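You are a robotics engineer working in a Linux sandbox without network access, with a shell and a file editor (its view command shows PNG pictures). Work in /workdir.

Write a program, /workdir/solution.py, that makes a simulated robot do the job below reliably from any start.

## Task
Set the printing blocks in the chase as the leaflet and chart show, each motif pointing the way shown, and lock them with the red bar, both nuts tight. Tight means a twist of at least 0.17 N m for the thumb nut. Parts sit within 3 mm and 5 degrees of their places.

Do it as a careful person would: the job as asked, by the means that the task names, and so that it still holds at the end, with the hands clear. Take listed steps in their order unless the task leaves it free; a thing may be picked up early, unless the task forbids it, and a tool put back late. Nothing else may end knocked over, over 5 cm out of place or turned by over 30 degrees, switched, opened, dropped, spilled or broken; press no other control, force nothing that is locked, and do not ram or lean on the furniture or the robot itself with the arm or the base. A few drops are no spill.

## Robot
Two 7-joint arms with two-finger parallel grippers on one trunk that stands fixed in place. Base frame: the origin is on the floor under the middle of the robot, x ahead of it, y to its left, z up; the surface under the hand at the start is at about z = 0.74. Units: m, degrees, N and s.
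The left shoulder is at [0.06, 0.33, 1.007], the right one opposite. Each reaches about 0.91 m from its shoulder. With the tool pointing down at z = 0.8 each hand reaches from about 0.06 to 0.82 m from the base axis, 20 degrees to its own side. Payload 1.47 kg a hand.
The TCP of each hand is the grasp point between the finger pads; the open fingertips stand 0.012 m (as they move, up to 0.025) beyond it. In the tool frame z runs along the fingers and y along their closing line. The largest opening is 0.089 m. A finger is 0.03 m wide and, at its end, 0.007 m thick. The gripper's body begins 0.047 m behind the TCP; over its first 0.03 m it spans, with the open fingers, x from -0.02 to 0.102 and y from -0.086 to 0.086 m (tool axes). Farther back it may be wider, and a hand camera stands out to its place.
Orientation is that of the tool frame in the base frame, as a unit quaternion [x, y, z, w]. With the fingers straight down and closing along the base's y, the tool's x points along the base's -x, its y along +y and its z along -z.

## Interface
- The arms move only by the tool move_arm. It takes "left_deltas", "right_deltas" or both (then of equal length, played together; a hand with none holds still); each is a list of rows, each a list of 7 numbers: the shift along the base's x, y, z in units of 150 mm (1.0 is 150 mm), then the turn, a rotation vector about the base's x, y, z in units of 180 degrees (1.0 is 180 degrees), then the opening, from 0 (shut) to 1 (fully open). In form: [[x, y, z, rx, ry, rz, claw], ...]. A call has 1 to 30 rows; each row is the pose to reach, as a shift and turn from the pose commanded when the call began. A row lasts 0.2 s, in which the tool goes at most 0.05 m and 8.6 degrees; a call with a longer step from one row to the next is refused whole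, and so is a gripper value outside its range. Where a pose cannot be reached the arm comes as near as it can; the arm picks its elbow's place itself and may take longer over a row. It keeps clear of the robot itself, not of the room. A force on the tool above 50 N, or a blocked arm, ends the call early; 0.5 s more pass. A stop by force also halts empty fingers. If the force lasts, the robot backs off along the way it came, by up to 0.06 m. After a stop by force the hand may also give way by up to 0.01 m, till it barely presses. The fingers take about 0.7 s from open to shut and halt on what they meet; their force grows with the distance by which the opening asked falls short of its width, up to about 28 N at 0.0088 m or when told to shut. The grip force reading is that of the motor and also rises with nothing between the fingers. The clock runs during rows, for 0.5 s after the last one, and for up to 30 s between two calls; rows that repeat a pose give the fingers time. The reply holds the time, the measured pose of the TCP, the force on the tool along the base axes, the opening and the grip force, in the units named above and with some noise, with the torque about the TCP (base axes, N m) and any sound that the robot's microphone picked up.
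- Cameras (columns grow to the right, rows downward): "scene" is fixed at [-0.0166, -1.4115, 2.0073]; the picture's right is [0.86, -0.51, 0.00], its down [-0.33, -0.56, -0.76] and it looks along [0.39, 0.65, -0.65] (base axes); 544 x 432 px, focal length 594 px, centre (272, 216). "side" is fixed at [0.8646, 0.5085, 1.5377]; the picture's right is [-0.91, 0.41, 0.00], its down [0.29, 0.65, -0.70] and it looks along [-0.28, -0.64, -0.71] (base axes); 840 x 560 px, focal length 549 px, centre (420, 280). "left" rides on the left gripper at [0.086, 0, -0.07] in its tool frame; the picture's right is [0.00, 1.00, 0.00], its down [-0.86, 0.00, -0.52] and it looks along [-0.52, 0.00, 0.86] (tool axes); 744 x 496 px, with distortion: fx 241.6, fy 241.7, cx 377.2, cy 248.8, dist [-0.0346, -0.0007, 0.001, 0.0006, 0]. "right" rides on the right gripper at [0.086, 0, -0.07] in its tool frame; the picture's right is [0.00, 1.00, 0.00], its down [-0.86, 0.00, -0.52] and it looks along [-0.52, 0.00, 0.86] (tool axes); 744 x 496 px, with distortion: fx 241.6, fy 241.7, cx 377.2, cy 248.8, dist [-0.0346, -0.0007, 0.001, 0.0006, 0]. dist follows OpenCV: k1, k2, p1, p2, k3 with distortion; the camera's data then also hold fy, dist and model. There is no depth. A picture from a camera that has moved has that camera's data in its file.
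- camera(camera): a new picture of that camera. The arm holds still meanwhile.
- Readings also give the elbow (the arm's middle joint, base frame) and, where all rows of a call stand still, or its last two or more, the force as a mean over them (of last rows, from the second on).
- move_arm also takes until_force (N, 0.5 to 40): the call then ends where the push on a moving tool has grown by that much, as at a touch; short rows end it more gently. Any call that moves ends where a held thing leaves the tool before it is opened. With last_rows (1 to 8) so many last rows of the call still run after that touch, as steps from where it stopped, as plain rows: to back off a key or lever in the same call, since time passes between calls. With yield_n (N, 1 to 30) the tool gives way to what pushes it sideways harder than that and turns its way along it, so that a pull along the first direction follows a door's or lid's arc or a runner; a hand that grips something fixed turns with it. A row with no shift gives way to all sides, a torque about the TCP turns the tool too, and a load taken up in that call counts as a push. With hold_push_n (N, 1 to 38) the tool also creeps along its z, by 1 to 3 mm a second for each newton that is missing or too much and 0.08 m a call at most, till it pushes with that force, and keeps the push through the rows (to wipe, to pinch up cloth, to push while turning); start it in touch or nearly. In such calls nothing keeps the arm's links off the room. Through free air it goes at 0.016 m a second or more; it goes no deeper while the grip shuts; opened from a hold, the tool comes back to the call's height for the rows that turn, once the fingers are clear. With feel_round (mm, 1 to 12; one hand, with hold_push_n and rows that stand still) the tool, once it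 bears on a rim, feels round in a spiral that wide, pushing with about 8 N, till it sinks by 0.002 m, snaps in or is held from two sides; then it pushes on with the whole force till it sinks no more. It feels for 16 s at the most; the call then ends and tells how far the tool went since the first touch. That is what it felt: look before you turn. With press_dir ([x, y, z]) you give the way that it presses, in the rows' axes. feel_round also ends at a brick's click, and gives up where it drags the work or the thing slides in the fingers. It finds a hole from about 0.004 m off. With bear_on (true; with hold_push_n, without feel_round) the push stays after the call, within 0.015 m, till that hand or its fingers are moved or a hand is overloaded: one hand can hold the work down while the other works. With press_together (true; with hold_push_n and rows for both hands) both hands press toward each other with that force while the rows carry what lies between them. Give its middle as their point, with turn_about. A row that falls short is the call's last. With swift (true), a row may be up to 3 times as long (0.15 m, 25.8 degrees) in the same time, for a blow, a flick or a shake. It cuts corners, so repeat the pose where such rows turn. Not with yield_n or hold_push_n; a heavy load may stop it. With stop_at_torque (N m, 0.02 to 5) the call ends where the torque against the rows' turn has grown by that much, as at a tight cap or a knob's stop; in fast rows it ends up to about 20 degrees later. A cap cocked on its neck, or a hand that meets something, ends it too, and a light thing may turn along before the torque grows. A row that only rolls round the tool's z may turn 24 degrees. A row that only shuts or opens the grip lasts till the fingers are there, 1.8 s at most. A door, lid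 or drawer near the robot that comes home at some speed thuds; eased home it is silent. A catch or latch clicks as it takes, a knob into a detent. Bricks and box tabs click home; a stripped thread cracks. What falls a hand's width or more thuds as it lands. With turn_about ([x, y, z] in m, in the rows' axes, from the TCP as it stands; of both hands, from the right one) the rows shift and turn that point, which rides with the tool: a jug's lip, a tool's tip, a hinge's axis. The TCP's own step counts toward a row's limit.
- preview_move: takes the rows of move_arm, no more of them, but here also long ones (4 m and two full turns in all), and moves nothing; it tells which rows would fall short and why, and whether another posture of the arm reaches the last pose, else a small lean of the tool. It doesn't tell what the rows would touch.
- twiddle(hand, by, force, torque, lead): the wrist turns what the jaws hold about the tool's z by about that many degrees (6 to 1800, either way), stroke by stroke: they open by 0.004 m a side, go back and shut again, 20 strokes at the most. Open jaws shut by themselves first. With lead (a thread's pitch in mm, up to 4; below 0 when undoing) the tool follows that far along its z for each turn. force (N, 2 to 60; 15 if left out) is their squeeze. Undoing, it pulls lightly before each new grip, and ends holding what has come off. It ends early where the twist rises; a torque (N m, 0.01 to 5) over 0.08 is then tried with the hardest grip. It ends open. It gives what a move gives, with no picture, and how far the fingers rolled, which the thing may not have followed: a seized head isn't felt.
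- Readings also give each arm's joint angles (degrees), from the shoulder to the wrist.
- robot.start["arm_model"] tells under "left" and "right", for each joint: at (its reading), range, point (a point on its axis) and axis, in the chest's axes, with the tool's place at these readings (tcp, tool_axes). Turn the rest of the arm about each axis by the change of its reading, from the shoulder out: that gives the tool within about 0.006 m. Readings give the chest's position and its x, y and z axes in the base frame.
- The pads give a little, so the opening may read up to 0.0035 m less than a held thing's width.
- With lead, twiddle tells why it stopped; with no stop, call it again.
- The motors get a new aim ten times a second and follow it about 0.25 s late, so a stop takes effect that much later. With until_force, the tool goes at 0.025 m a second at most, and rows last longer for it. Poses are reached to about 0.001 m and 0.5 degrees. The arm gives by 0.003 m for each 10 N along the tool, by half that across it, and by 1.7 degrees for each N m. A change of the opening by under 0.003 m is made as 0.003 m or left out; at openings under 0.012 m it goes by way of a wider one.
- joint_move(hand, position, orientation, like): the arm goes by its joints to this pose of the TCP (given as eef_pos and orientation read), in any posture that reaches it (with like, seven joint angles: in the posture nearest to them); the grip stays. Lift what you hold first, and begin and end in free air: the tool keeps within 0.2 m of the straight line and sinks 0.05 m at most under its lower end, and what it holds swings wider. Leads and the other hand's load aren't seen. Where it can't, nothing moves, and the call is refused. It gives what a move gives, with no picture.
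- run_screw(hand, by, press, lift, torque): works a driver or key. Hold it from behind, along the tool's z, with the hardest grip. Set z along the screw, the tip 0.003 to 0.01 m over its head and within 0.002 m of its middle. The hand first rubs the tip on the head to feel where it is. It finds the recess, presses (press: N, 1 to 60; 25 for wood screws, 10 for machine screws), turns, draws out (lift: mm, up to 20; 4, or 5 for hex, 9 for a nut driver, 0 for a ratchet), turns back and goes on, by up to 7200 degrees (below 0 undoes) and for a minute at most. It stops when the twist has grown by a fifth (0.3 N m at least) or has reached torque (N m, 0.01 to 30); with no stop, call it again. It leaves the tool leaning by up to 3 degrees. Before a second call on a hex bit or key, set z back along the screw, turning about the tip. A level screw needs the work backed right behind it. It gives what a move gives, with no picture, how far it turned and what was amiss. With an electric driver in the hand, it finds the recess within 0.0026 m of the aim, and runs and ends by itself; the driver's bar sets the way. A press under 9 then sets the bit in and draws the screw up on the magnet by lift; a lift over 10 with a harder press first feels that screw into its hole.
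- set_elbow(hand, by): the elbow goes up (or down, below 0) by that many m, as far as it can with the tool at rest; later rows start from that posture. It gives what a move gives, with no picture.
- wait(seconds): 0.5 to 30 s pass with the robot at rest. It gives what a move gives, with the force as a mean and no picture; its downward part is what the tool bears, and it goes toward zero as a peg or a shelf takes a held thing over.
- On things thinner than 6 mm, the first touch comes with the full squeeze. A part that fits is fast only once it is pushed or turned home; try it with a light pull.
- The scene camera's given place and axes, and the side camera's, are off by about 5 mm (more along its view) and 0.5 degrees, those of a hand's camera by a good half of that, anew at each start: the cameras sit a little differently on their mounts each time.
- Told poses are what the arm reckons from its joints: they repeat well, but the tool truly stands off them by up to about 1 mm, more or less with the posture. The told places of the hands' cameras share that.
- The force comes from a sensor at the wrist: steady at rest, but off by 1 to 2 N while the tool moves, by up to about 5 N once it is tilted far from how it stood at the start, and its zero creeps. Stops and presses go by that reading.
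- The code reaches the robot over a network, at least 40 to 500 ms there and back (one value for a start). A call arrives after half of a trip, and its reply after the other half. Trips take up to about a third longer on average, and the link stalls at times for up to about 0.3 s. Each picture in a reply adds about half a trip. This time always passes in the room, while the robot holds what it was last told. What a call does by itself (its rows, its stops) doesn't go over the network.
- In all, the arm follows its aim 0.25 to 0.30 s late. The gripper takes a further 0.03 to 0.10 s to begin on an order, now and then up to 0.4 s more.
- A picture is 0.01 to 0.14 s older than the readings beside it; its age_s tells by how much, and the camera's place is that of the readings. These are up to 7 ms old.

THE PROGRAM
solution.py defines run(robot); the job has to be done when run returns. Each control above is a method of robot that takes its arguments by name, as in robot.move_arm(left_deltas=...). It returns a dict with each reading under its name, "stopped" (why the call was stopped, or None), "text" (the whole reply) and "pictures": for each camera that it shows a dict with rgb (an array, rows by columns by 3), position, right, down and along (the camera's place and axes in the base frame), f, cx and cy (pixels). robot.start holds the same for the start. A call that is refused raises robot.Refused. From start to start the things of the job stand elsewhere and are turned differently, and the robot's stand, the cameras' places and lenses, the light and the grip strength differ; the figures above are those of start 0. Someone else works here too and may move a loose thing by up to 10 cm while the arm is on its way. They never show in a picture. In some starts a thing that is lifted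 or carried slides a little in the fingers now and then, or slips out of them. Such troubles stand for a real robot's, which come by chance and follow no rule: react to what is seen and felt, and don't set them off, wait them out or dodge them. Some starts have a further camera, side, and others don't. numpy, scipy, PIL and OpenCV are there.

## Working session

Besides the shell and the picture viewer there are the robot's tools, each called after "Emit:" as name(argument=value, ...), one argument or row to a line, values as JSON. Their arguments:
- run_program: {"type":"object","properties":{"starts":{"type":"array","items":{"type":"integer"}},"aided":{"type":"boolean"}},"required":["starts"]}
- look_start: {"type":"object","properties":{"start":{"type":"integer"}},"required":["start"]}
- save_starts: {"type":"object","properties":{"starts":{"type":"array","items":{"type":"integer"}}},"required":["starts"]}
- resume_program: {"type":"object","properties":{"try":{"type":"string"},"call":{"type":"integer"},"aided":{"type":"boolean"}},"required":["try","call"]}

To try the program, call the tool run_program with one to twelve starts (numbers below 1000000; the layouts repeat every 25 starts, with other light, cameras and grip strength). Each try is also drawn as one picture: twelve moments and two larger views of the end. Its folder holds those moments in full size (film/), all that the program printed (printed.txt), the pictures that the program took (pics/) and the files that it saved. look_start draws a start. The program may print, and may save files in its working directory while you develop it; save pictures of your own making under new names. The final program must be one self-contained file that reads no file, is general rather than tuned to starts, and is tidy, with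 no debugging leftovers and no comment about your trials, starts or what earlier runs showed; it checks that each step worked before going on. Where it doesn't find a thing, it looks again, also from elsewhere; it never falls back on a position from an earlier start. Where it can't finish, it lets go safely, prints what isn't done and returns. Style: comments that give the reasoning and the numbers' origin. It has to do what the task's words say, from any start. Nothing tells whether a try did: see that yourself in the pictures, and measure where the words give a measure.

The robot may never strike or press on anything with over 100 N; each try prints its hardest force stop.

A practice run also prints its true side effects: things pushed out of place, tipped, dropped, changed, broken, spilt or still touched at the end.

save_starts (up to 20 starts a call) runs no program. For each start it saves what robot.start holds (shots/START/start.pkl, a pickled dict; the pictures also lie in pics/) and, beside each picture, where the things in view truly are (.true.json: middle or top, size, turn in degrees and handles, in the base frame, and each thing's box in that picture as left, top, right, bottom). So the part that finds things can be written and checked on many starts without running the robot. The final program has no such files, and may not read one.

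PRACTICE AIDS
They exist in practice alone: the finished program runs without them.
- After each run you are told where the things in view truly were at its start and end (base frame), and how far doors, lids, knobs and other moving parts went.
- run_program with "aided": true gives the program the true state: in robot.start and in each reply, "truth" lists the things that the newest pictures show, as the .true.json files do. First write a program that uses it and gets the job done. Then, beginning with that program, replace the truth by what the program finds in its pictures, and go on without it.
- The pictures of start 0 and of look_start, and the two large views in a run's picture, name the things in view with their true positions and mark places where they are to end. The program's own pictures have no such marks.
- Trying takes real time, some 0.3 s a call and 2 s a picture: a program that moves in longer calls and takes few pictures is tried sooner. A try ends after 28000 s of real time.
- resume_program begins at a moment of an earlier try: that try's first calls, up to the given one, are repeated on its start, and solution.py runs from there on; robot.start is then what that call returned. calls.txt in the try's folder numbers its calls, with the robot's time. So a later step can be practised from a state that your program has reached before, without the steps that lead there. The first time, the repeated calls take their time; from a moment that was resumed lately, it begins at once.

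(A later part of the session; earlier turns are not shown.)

```bash
cd /workdir; wc -l src/*; cat src/1_shapes.py src/2_vision.py
```

```text
  282 src/1_shapes.py
  358 src/2_vision.py
  208 src/3_hand.py
  317 src/4_plan.py
  318 src/5_job.py
 1483 total
"""Set a half-drop repeat of printing blocks in the chase and lock it with the bar and two nuts.

The hand cameras find the parts by their patterns and measure them by fitting edge models.
The job follows the leaflet: spacers, columns 1 to 4, bar, nuts. Each part is looked at just
before it is gripped, looked at again in the fingers over its place, put in by touch and
checked in a further picture. A part that can't go straight to its place (too far away, or
turned so that the wrist can't follow) is first set down at a better spot.

Units are metres, degrees and newtons. A pose is a 4 x 4 matrix in the base frame.
"""
import contextlib
import copy
import functools
import itertools
from collections import Counter, namedtuple

import cv2
import numpy as np
from scipy import ndimage, optimize
from scipy.spatial import Delaunay
from scipy.spatial.transform import Rotation

MM = 0.001

# ---------------------------------------------------------------------------------------------
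# The kit. Sizes are measured in close-up pictures and by touch. Each part's frame has its
# origin under it; x is the way that a motif points, or the way to the chase's numbered head.
# ---------------------------------------------------------------------------------------------
TABLE = 0.74              # as the task gives it
PLATE = 8 * MM            # the chase's floor above the table
RAIL_TOP = 16 * MM        # rails and head wall above the table; the rails have 2 mm chamfers
PITCH = 62 * MM           # from lane to lane; a lane is 0.8 mm wider than a block
STUD_X, STUD_Y = -178 * MM, 85 * MM     # from the middle of the head wall's inner face
NUT_TRAVEL = 5.6 * MM     # a nut slips over the stud's plain tip and stops this far over the bar
BAR_THICK = 10 * MM
MOTIFS = ("flower", "leaf", "tulip")
LANE_PARTS = (*MOTIFS, "spacer")
KIT = {"flower": 4, "leaf": 4, "tulip": 4, "spacer": 2, "bar": 1, "nut": 2}

# A part that has fallen over counts as a kind of its own: what it can be, its size (mm) and how
# far its +x face has to be turned up for it to fall on the next face. That is 15 degrees or more
# past its balance, which lies at atan(size x / size z).
Toppled = namedtuple("Toppled", "kinds size tip")
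SIDE, BACK, RIM = "block on its side", "block on its back", "nut on its rim"
TOPPLED = {SIDE: Toppled(MOTIFS, (23, 40, 40), 55),
           BACK: Toppled(MOTIFS, (40, 40, 23), 75),
           "spacer on its edge": Toppled(("spacer",), (15, 40, 20), 55),
           "spacer on its end": Toppled(("spacer",), (15, 20, 40), 45),
           RIM: Toppled(("nut",), (12, 24, 24), 55)}

# The chart, from the head down: (motif, the way it points in degrees). Columns 2 and 4 begin
# with a half spacer and have their motifs upside down.
ODD_COLUMN = (("flower", 0), ("leaf", 0), ("tulip", 0))
EVEN_COLUMN = (("tulip", 180), ("flower", 0), ("leaf", 180))


def pose(x=0.0, y=0.0, z=0.0, yaw=0.0):
    T = np.eye(4)
    c, s = np.cos(np.radians(yaw)), np.sin(np.radians(yaw))
    T[:2, :2] = [[c, -s], [s, c]]
    T[:3, 3] = x, y, z
    return T


def small_move(d):
    """The pose of a shift d[:3] and a rotation vector d[3:] (radians)."""
    T = np.eye(4)
    T[:3, :3] = Rotation.from_rotvec(d[3:]).as_matrix()
    T[:3, 3] = d[:3]
    return T


def shifted(T, by):
    T = T.copy()
    T[:3, 3] += by
    return T


def raised(T, dz):
    return shifted(T, (0, 0, dz))


def inv(T):
    return np.linalg.inv(T)


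def transform(T, points):
    return np.asarray(points) @ T[:3, :3].T + T[:3, 3]


def yaw_of(T):
    return np.degrees(np.arctan2(T[1, 0], T[0, 0]))


def tilt_of(T):
    return np.degrees(np.arccos(np.clip(T[2, 2], -1, 1)))


def wrap(angle, period=360.0):
    return (angle + period / 2) % period - period / 2


def apart(A, B):
    """Distance between two poses as seen from above."""
    return np.hypot(*(A[:2, 3] - B[:2, 3]))


def turn_between(A, B):
    return np.degrees(Rotation.from_matrix(A[:3, :3].T @ B[:3, :3]).magnitude())


class Shape:
    """A part as solid boxes (for hiding and clearance) and as points on its visible edges.

    Each edge point has a direction and the normal of a face that has to look at the camera;
    with a second normal, that face has to look away, so that the edge is an outline.
    """

    def __init__(self, top, symmetry, spacing):
        self.top = top * MM             # height of the face that carries the pattern
        self.symmetry = symmetry        # the turn after which the part looks the same
        self.spacing = spacing
        self.boxes = np.zeros((0, 2, 3))
        self.edges = np.zeros((0, 4, 3))

    def box(self, x0, x1, y0, y1, z0, z1):
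        self.boxes = np.vstack([self.boxes, np.array([[[x0, y0, z0], [x1, y1, z1]]]) * MM])

    def line(self, a, b, facing=(0, 0, 1), away=(0, 0, 0)):
        a, b = np.array(a, float), np.array(b, float)
        length = np.linalg.norm(b - a)
        steps = np.linspace(0, 1, max(int(length / self.spacing), 1) + 2)[1:-1]
        points = [((a + t * (b - a)) * MM, (b - a) / length, facing, away) for t in steps]
        self.edges = np.vstack([self.edges, points])

    def rim(self, x0, x1, y0, y1, z, slope=0, outline=False, skip=None):
        """A level rectangle; the face beside each edge slopes outward by `slope` degrees."""
        s, c = np.sin(np.radians(slope)), np.cos(np.radians(slope))
        sides = {"-x": ((x0, y0), (x0, y1), (-1, 0)), "+x": ((x1, y0), (x1, y1), (1, 0)),
                 "-y": ((x0, y0), (x1, y0), (0, -1)), "+y": ((x0, y1), (x1, y1), (0, 1))}
        for name, (a, b, (nx, ny)) in sides.items():
            if name != skip:
                self.line((*a, z), (*b, z), (nx * s, ny * s, c), (nx * outline, ny * outline, 0))

    def corners(self, half_x, half_y, height):
        """The upright edges of a box, where they are outlines."""
        for x, y in itertools.product((-1, 1), repeat=2):
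            for faces in itertools.permutations(((x, 0, 0), (0, y, 0))):
                self.line((x * half_x, y * half_y, 0), (x * half_x, y * half_y, height), *faces)

    def ring(self, x, y, z, radius, count, wall=False):
        for a in np.arange(count) * 2 * np.pi / count:
            out = np.array([np.cos(a), np.sin(a), 0])
            middle, along = (x, y, z) + radius * out, np.array([-out[1], out[0], 0]) * 0.1
            self.line(middle - along, middle + along, out if wall else (0, 0, 1))


def plain_box(size, symmetry):
    """A box with slightly rounded edges."""
    x, y, height = np.divide(size, (2, 2, 1))
    shape = Shape(top=height, symmetry=symmetry, spacing=2)
    shape.box(-x, x, -y, y, 0, height)
    shape.rim(0.35 - x, x - 0.35, 0.35 - y, y - 0.35, height - 0.2)
    shape.rim(0.2 - x, x - 0.2, 0.2 - y, y - 0.2, 0.4, slope=90)
    shape.corners(x, y, height)
    return shape


def make_shapes():
    """The numbers here are millimetres."""
    block = Shape(top=22.3, symmetry=360, spacing=2)
    block.box(-20, 20, -20, 20, 0, 23)
    block.rim(-19.6, 19.6, -19.6, 19.6, 21, outline=True)       # the white plate under the motif
    block.rim(-19.6, 19.6, -19.6, 19.6, 19.7, slope=82)
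    for z in (10.5, 15.5):                                      # a stripe, if seen well
        block.rim(-20, 20, -20, 20, z, slope=110)
    block.rim(-20, 20, -20, 20, 0, slope=90)
    block.corners(20, 20, 18)
    flower = Shape(top=22.3, symmetry=90, spacing=2)
    flower.boxes, flower.edges = block.boxes, block.edges

    toppled = {kind: plain_box(size, 180 if size[0] < size[1] else 90) for kind, (_, size, _) in TOPPLED.items()}
    side = toppled[SIDE]                # its printed face looks along +x
    side.symmetry = 360
    side.edges[:, 0, 0] = np.minimum(side.edges[:, 0, 0], 10.2 * MM)        # the white plate
    for x in (0.6, 5.8):                                                    # the stripe
        side.line((x, -20, 40), (x, 20, 40))

    nut = Shape(top=12, symmetry=1, spacing=2)
    nut.box(-12, 12, -12, 12, 0, 12)
    nut.ring(0, 0, 12, 11.9, 40)
    nut.ring(0, 0, 12, 3.3, 12)
    nut.ring(0, 0, 3, 12, 40, wall=True)

    wheel = Shape(top=18, symmetry=180, spacing=2)
    for z in (-6, 6):
        wheel.ring(0, 0, z, 12, 40, wall=True)
    wheel.edges = wheel.edges[..., ::-1]                # its axis goes from z to x
    wheel.edges[:, 0, 2] += 12 * MM
    for y in (-12, 12):
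        wheel.line((-6, y, 12), (6, y, 12))
    wheel.boxes, toppled[RIM] = toppled[RIM].boxes, wheel

    bar = Shape(top=10, symmetry=360, spacing=3)        # its origin lies between the two holes
    bar.box(-16, 36, -115, 115, 0, 10)
    bar.box(-6, 6, -30, 30, 10, 22)                     # the handle
    bar.rim(-16.1, 36.1, -115.1, 115.1, 9.8, skip="+x")
    bar.rim(-16.1, 36.1, -115.1, 115.1, 0, slope=90, skip="+x")
    for y0, y1 in ((-115, -50.6), (-11.4, 73.4)):
        bar.line((36.1, y0, 9.8), (36.1, y1, 9.8))
    for y in (93, -31):                                 # the teeth for lanes 1 and 3
        bar.box(36, 56, y - 19.6, y + 19.6, 0, 10)
        bar.rim(36.1, 56.1, y - 19.6, y + 19.6, 9.8, skip="-x")
    for y in (-85, 85):
        bar.ring(0, y, 9.8, 3.2, 12)

    chase = Shape(top=15, symmetry=360, spacing=5)
    chase.box(-198, 14, -128, 128, 0, 6.5)
    chase.box(0, 14, -128, 128, 0, 14.6)
    chase.rim(-197.7, -141, -127.8, 127.8, 6.5, outline=True, skip="+x")
    chase.rim(0, 13.8, -127.8, 127.8, 14.6, outline=True)
    for y0, y1 in RAILS:
        chase.box(-140, 0, y0, y1, 0, 14)
        chase.rim(-138, -2, y0 + 2, y1 - 2, 15.7)
        chase.rim(-140, 0, y0, y1, 13.7, slope=45, skip="+x")
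    for y in (-1, 1):
        chase.box(-181, -175, 85 * y - 3, 85 * y + 3, 0, 28)        # stud
        chase.box(-87, -63, 137 * y - 10, 137 * y + 10, 0, 9)       # screwed-down lug

    fingers = Shape(top=0, symmetry=360, spacing=1)     # wide open, in the tool's frame
    for y in (-1, 1):
        fingers.line((14.7, 46.4 * y, 12), (14.7, 50.5 * y, 12), (1, 0, 0))             # tip
        fingers.line((14.7, 52.1 * y, 2.5), (14.7, 52.1 * y, 10.5), (1, 0, 0))          # back
        fingers.line((-12, 44.4 * y, 11.6), (11, 44.4 * y, 11.6), (0, -y, 0))           # pad
        fingers.line((-14.3, 44.4 * y, -14), (-14.3, 44.4 * y, 8.5), (0, -y, 0))
    return {"flower": flower, "leaf": block, "tulip": block, "spacer": plain_box((20, 40, 15), 180),
            "nut": nut, "bar": bar, "chase": chase, "fingers": fingers, **toppled}


RAILS = ((-128, -113.4), (-72.6, -51.4), (-10.6, 10.6), (51.4, 72.6), (113.4, 128))    # mm
SHAPES = make_shapes()


class Thing:
    """A part as last seen; `score` is how well the picture matched."""

    def __init__(self, kind, T, score=1.0):
        self.kind, self.T, self.score = kind, T, score
        self.shape = SHAPES[kind]

    @property
    def astray(self):
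        """Whether it has fallen over or lies on anything but the bare table."""
        return self.kind in TOPPLED or self.T[2, 3] > TABLE + 4 * MM or tilt_of(self.T) > 5

    def corners(self, give=0.0):
        """The corners and middles of the part's main box, made smaller by `give` all round."""
        low, high = self.shape.boxes[0]
        steps = np.array(list(itertools.product((-1, 0, 1), repeat=3)))
        return transform(self.T, (low + high) / 2 + np.maximum((high - low) / 2 - give, 0) * steps)

    def distance(self, points):
        """How far the nearest of the points is from the part (0 if inside)."""
        local = transform(inv(self.T), points)[:, None]
        boxes = self.shape.boxes
        outside = np.maximum(np.maximum(boxes[:, 0] - local, local - boxes[:, 1]), 0)
        return np.linalg.norm(outside, axis=2).min()

    def hides(self, points, eye):
        """Which of the points have this part between them and the eye (slab test)."""
        back = inv(self.T)
        start = transform(back, points)[:, None]
        ray = transform(back, eye) - start + 1e-9
        lo = (self.shape.boxes[:, 0] + 0.3 * MM - start) / ray
        hi = (self.shape.boxes[:, 1] - 0.3 * MM - start) / ray
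        enter, leave = np.minimum(lo, hi).max(2), np.maximum(lo, hi).min(2)
        return ((enter < leave) & (enter > 0) & (enter < 1)).any(1)


def tip_reach(opening):
    """How far the fingertips stand beyond the TCP; felt on the table at several openings."""
    return np.interp(opening / MM, (0, 24, 40, 54, 72, 89), (24.5, 25, 24.2, 22.5, 18.5, 12)) * MM


# ---------------------------------------------------------------------------------------------
# Seeing
# ---------------------------------------------------------------------------------------------
class View:
    """One picture of a hand camera. `mount` corrects the camera's told pose."""

    def __init__(self, picture, tool, opening, mount, table_colour=None):
        self.rgb = picture["rgb"].astype(np.float32)
        self.told = np.eye(4)
        self.told[:3] = np.transpose([picture[k] for k in ("right", "down", "along", "position")])
        self.focal = np.array([picture["f"], picture.get("fy", picture["f"])])
        self.centre = np.array([picture["cx"], picture["cy"]])
        self.dist = picture.get("dist", np.zeros(5))
        self.tool, self.opening = tool, opening
        self.set_mount(mount)
        if table_colour is None:
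            table_colour = np.median(self.rgb[self.clear > 0], axis=0)
        self.table_colour = table_colour

    def set_mount(self, mount):
        self.camera = self.told @ mount
        self.clear = self.mask_gripper()

    @property
    def eye(self):
        return self.camera[:3, 3]

    def project(self, points):
        local = (points - self.eye) @ self.camera[:3, :3]
        x, y = np.moveaxis(local[..., :2] / np.maximum(local[..., 2:], MM), -1, 0)
        k1, k2, p1, p2, k3 = self.dist
        r2 = np.minimum(x * x + y * y, 5.0)         # the picture's corners lie at 4.7
        gain = 1 + r2 * (k1 + r2 * (k2 + r2 * k3))
        bent = (x * gain + 2 * p1 * x * y + p2 * (r2 + 2 * x * x),
                y * gain + p1 * (r2 + 2 * y * y) + 2 * p2 * x * y)
        return np.stack(bent, -1) * self.focal + self.centre

    def mask_gripper(self):
        """1 where the picture shows the room, 0 on the hand's own fingers, links and body."""
        def box(*ranges):
            return list(itertools.product(*ranges))

        half, tip = self.opening / 2 / MM, tip_reach(self.opening) / MM
        hulls = [box((-30, 29), (-45, 45), (-80, -46))]
        for side in (-1, 1):
            hulls += [box((-16, 16), (side * (half - 0.5), side * (half + 9)), (tip - 25, tip + 1.5)),
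                      box((-16, 16), (side * (half - 0.5), side * (half + 14)), (tip - 55, tip - 15)),
                      box((-18, 20), (side * (half + 2), side * (half + 21)), (tip - 55, tip - 34))
                      + box((-18, 20), (side * 20, side * (half / 2 + 50)), (-80, -57))]
        clear = np.zeros(self.rgb.shape[:2], np.uint8)
        clear[3:-3, 3:-3] = 1
        for hull in hulls:
            corners = self.project(transform(self.tool, np.array(hull) * MM))
            cv2.fillConvexPoly(clear, cv2.convexHull(corners.astype(np.int32)), 0)
        return clear

    def sample(self, uv):
        return cv2.remap(self.rgb, uv.astype(np.float32), None, cv2.INTER_LINEAR)

    def shows(self, uv):
        grid = uv.astype(np.float32).reshape(-1, uv.shape[-2], 2)
        return cv2.remap(self.clear, grid, None, cv2.INTER_NEAREST).reshape(uv.shape[:-1]) > 0

    def plan_view(self, T, size, step):
        """The x-y plane of T seen square on: size[0] rows along y, and size[1] columns along x.

        Colours are divided by the table's, which takes out the camera's cast and brightness.
        Also returns a weight for each point: 0 out of view, and highest close to the camera.
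        """
        y, x = (np.indices(size) - (np.reshape(size, (2, 1, 1)) - 1) / 2) * step
        points = transform(T, np.stack([x, y, 0 * x], -1))
        uv = self.project(points)
        weight = self.shows(uv) / ((points - self.eye) ** 2).sum(-1) ** 2
        return self.sample(uv) / self.table_colour, weight

    def find_edges(self, thing, others, span):
        """For each visible edge point of the model, the picture's edge within `span` pixels.

        Returns the model points, the edges' pixels and normals, and how many were looked for.
        """
        edges = thing.shape.edges
        points = transform(thing.T, edges[:, 0])
        along, facing, away = (edges[:, k] @ thing.T[:3, :3].T for k in (1, 2, 3))
        sight = self.eye - points
        sight /= np.linalg.norm(sight, axis=1, keepdims=True)
        uv = self.project(points)
        visible = ((sight * facing).sum(1) > 0.15) & ((sight * away).sum(1) <= 0) & self.shows(uv)
        for other in (thing, *others):
            visible[visible] = ~other.hides(points[visible], self.eye)
        if not visible.any():
            return np.zeros((0, 3)), np.zeros((0, 2)), np.zeros((0, 2)), 0
        uv = uv[visible]
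        tangent = self.project(points[visible] + 0.1 * MM * along[visible]) - uv
        tangent /= np.linalg.norm(tangent, axis=1, keepdims=True) + 1e-12
        normal = tangent[:, ::-1] * (1, -1)

        # Colour profiles across the edge, in quarter pixels and three pixels wide against grain.
        offsets = np.arange(-span - 2, span + 2.01, 0.25)
        across = uv[:, None] + normal[:, None] * offsets[:, None]
        profile = sum(self.sample(across + k * tangent[:, None]) for k in (-1, 0, 1)) / 3
        slope = ndimage.gaussian_filter1d(profile / self.table_colour, 2, axis=1, order=1)
        slope = 4 * np.linalg.norm(slope, axis=2)
        before, here, after = slope[:, :-2], slope[:, 1:-1], slope[:, 2:]
        offsets = offsets[1:-1]
        peaks = (here > before) & (here >= after) & (abs(offsets) <= span) & (here > 0.06)
        merit = peaks * np.sqrt(here) * np.exp(-0.5 * (offsets / (0.6 * span)) ** 2)
        row = np.flatnonzero(merit.max(1) > 0)
        best = merit.argmax(1)[row]
        a, b, c = before[row, best], here[row, best], after[row, best]
        shift = offsets[best] + 0.125 * (a - c) / (a - 2 * b + c)
        found = uv[row] + normal[row] * shift[:, None]
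        return edges[visible, 0][row], found, normal[row], len(uv)


def adjust(views, thing, others, sigma, spans, apply):
    """Find the unknowns x that lay the thing's model on the pictures' edges.

    apply(x) moves the thing or the cameras; sigma is how far each unknown may be off before
    looking. The search narrows through `spans`. Returns the share of edges that agree.
    """
    def misfit(x):
        apply(x * sigma)
        return np.concatenate([((view.project(transform(thing.T, p)) - uv) * normal).sum(1)
                               for view, (p, uv, normal, _) in zip(views, marks)])

    x = np.zeros(len(sigma))
    for span in spans:
        apply(x * sigma)
        marks = [view.find_edges(thing, others, span) for view in views]
        for _ in range(3):
            r = misfit(x)
            J = np.transpose([(misfit(x + 0.01 * e) - r) / 0.01 for e in np.eye(len(x))])
            weighted = J.T / (1 + (r / (0.3 * span)) ** 2)      # stray edges count little
            x -= np.linalg.solve(weighted @ J + np.eye(len(x)), weighted @ r + x)
    return (abs(misfit(x)) < 0.9).sum() / max(sum(mark[3] for mark in marks), 20)


def leeway(shift, turn):
    """Priors for a pose, from millimetres and degrees."""
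    return np.concatenate([np.array(shift) * MM, np.radians(turn)])


ON_TABLE = leeway((5, 5, 0.5), (0, 0, 5))       # the arms are true to within about 1 mm
ASKEW = leeway((2, 2, 1), (3, 3, 3))


def fit(views, thing, others=(), sigma=ON_TABLE, spans=(4, 2.5, 1.5, 1.5)):
    """The thing with its pose refined by its edges; its score is the share that agree."""
    fitted = Thing(thing.kind, thing.T)

    def apply(x):
        fitted.T = thing.T @ small_move(x)

    fitted.score = adjust(views, fitted, others, sigma, spans, apply)
    return fitted


def fit_held(view, guess):
    """Where a held part is now. It can slide only in the plane of the pads, and mostly sinks.

    The fit is begun from several such slides. A slide along the line of sight hardly shows in
    one picture, so each millimetre sideways has to earn 0.04 of score.
    """
    view = copy.copy(view)
    view.clear = np.ones_like(view.clear)       # the mask of the fingers would hide too much
    closing = abs((inv(guess.T) @ view.tool)[:3, 1])
    along = np.cross(view.tool[:3, 1], (0, 0, 1))
    sigma = leeway(2 - 1.5 * closing, 0.5 + 0.3 * closing)
    fits = [fit([view], Thing(guess.kind, shifted(guess.T, (aside * along - (0, 0, down)) * MM)), (), sigma)
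            for aside in (0, -4, 4, -8, 8) for down in (0, 4, 8, 12, 16)]
    return max(fits, key=lambda held: held.score - 0.04 * abs((held.T - guess.T)[:3, 3] @ along) / MM)


def calibrate(views):
    """Find how the camera sits on its mount, which is told only to about 3 mm and 0.3 degrees.

    The open fingers are the one thing that stays put in these views, so their mean shows the
    fingers on a smooth ground. Returns the mount and the share of edges that agree.
    """
    blend, mount = copy.copy(views[0]), np.eye(4)
    blend.rgb = np.mean([view.rgb for view in views], axis=0)
    blend.clear = np.ones_like(blend.clear)

    def apply(x):
        mount[:] = small_move(x)
        blend.camera = blend.told @ mount

    score = adjust([blend], Thing("fingers", blend.tool), (), leeway((3, 3, 3), (0.2, 0.2, 0.2)),
                   (20, 14, 10, 6, 3, 2, 1.5, 1.5), apply)
    return mount, score


def draw_pattern(kind, step):
    """What a part looks like square on, in the measure that `contrast` takes for it."""
    x, y, _ = SHAPES[kind].boxes[0, 1] / MM
    half_x, half_y = {"chase": (215, 145), "bar": (66, 125)}.get(kind, (18.5, 18.5) if kind in MOTIFS else (x + 3, y + 3))
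    fine = 4
    nx, ny = int(half_x * MM / step), int(half_y * MM / step)
    canvas = np.zeros(((2 * ny + 1) * fine, (2 * nx + 1) * fine), np.float32)

    def fill(points, value=1.0):
        pixels = np.array(points) * MM / step * fine + (np.array(canvas.shape[::-1]) - 1) / 2
        cv2.fillPoly(canvas, [np.round(pixels * 16).astype(np.int32)], value, shift=4)

    def rectangle(x0, x1, y0, y1, value=1.0):
        fill([(x0, y0), (x1, y0), (x1, y1), (x0, y1)], value)

    def oval(a, b, half_width, value=1.0):
        a, b, t = np.array(a), np.array(b), np.linspace(0, 2 * np.pi, 24)[:, None]
        across = (b - a)[::-1] * (1, -1) / np.linalg.norm(b - a)
        fill((a + b) / 2 + (b - a) / 2 * np.cos(t) + across * half_width * np.sin(t), value)

    if kind == "flower":
        oval((-2.7, 0), (2.7, 0), 2.7)
        for a in np.arange(8) * np.pi / 4:
            out = np.array([np.cos(a), np.sin(a)])
            oval(5.5 * out, 17.8 * out, 3.4)
    elif kind == "leaf":
        rectangle(-18.5, 5, -1, 1)
        oval((3.5, 0), (18.5, 0), 3.8)
        for side in (-1, 1):
            oval((-3.5, 0), (7, 14.5 * side), 3.9)
            oval((-12.5, 0), (-1.3, 16.8 * side), 3.9)
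    elif kind == "tulip":
        rectangle(-18, 0, -1, 1)
        for side in (-1, 1):
            fill(np.array([(18, 0), (10.5, 5.8), (17, 12), (3, 10.7), (-3, 5), (-3, 0)]) * (1, side))
            oval((-16, side), (-7, 15.3 * side), 2.8)
    elif kind == "nut":
        oval((-12.3, 0), (12.3, 0), 12.3)
        oval((-3.3, 0), (3.3, 0), 3.3, 0.0)
    elif kind == SIDE:
        rectangle(-x, 0.6, -y, y)
        rectangle(5.8, 8.3, -y, y)
    elif kind in (BACK, RIM):
        rectangle(-x, x, -y, y)
    elif kind.startswith("spacer"):
        rectangle(-x - 1, x + 1, -y - 1, y + 1)
        rectangle(1.4 - x, x - 1.4, 1.4 - y, y - 1.4, 0.0)
    elif kind == "bar":
        for (x0, y0, _), (x1, y1, _) in SHAPES["bar"].boxes / MM:
            rectangle(x0, x1, y0, y1)
    else:
        rectangle(-198, 14, -128, 128, -1.0)
        for y0, y1 in RAILS:
            rectangle(-140, 0, y0, y1, 0.0)
    return cv2.resize(canvas, None, fx=1 / fine, fy=1 / fine, interpolation=cv2.INTER_AREA)


def contrast(kind, colours):
    """The measure in which a part stands out from what lies round it."""
    red, green, blue = np.moveaxis(colours, -1, 0)
    if kind in MOTIFS:                  # each ink is dark in some channel, the face in none
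        return -colours.min(-1)
    if kind in ("nut", RIM):
        return np.minimum(red, green) - blue
    if kind == "bar":
        return np.clip((red - green) / (red + 0.05), 0, 0.55)
    if kind == "chase":                 # the rails shine or don't, so only darkness counts
        return np.minimum(colours.mean(-1), 0.8)
    if kind in (SIDE, BACK):            # the hue of the wood, which no stripe has
        warm, yellow = np.log((red + 0.02) / (green + 0.02)), np.log((green + 0.02) / (blue + 0.02))
        return np.sqrt(green) * np.exp(-((warm - 0.23) / 0.17) ** 2 - ((yellow - 0.33) / 0.22) ** 2)
    # A spacer mirrors the room and has no colour of its own: only its sharp edges count.
    dx, dy = (cv2.Sobel(colours, cv2.CV_32F, *d) / 8 for d in ((1, 0), (0, 1)))
    slope = np.sqrt((dx * dx + dy * dy).mean(-1))
    return np.tanh(cv2.morphologyEx(slope, cv2.MORPH_TOPHAT, np.ones((5, 5))) / 0.06)


PATTERN_STEP = {kind: {"chase": 4, "bar": 2.5}.get(kind, 1.5) * MM for kind in (*KIT, *TOPPLED, "chase")}
PATTERNS = {kind: draw_pattern(kind, step) for kind, step in PATTERN_STEP.items()}


def matches(views, guess, radius, turn=180, least=0.4):
    """What looks like the guessed part within `radius` and `turn` of it, the best match first.

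    The views are merged on the plane of the part's top, so whatever is higher or lower blurs.
    """
    kind, shape = guess.kind, guess.shape
    pattern, step = PATTERNS[kind], PATTERN_STEP[kind]
    margin = int(np.ceil(radius / step))
    size = np.array(pattern.shape[::-1]) + 2 * margin
    total, weights = 0, 1e-9
    for view in views:
        colours, weight = view.plan_view(guess.T @ pose(z=shape.top), [int(np.hypot(*size))] * 2, step)
        total, weights = total + weight * contrast(kind, colours), weights + weight
    picture = (total / weights).astype(np.float32)
    # A faint chequer matches nothing, and keeps mere shadows and grain from scoring high.
    chequer = np.float32(0.1) * (np.indices(size[::-1]).sum(0) % 2).astype(np.float32)
    turn = min(turn, shape.symmetry / 2)
    found = []
    for yaw in np.linspace(-turn, turn, 2 * int(turn / 5) + 1):
        R = pose(yaw=yaw)[:2, :2]
        warp = np.column_stack([R, (len(picture) - 1) / 2 - R @ (size - 1) / 2])
        turned = cv2.warpAffine(picture, warp, tuple(map(int, size)),
                                flags=cv2.INTER_LINEAR | cv2.WARP_INVERSE_MAP)
        scores = cv2.matchTemplate(turned + chequer, pattern, cv2.TM_CCOEFF_NORMED)
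        peaks = (scores > least) & (scores == cv2.dilate(scores, np.ones((15, 15))))
        for row, column in np.argwhere(peaks):
            shift = pose((column - margin) * step, (row - margin) * step)
            found.append(Thing(kind, guess.T @ pose(yaw=yaw) @ shift, scores[row, column]))
    return best_apart(found)


def likeness(views, thing):
    """How well the thing's pattern correlates with each view that shows it, at just its pose."""
    pattern, scores = PATTERNS[thing.kind], []
    for view in views:
        colours, weight = view.plan_view(thing.T @ pose(z=thing.shape.top), pattern.shape, PATTERN_STEP[thing.kind])
        shown = weight > 0
        if shown.mean() > 0.75:
            a, b = (values[shown] - values[shown].mean() for values in (contrast(thing.kind, colours), pattern))
            scores.append(a @ b / np.sqrt((a @ a + 0.003 * len(a)) * (b @ b)))      # as the chequer above
    return scores


def fit_askew(views, guess, others):
    """The pose of a part that may lean, from two or more views: by its pattern, then its edges."""
    views = [view for view in views if likeness([view], guess)]
    top = pose(z=guess.shape.top)

    def moved(x):
        return Thing(guess.kind, guess.T @ top @ small_move(x * leeway((2, 2, 4), (10, 10, 4))) @ inv(top))

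    def score(thing):
        return sum(likeness(views, thing)) / max(len(views), 2)

    best = optimize.minimize(lambda x: -score(moved(x)), np.zeros(6), method="Nelder-Mead",
                             options={"initial_simplex": np.eye(7, 6), "xatol": 0.1, "fatol": 0.003}).x
    fitted = fit(views, moved(best), others, ASKEW) if views else guess
    fitted.score *= score(fitted)
    return fitted


def best_apart(things):
    """The things by falling score, without those that lie on a better one."""
    kept = []
    for thing in sorted(things, key=lambda thing: -thing.score):
        if all(apart(thing.T, better.T) > 20 * MM for better in kept):
            kept.append(thing)
    return kept


def find_boards(views, beyond):
    """Points (x, y) of the foot of the leaflet and of the chart, which stand past x = `beyond`.

    Nothing else on the table is white over a width of 80 mm.
    """
    half, step = 0.7, 4 * MM
    feet = [(np.inf, 0.0)]
    for view in views:
        colours, weight = view.plan_view(pose(beyond + half, 0, TABLE), [round(2 * half / step) + 1] * 2, step)
        white = ndimage.binary_opening((colours.min(-1) > 1.25) & (weight > 0), np.ones((20, 1)))
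        feet += [(beyond + white[row].argmax() * step, row * step - half)
                 for row in np.flatnonzero(white.any(1))]
    return np.array(feet)
```

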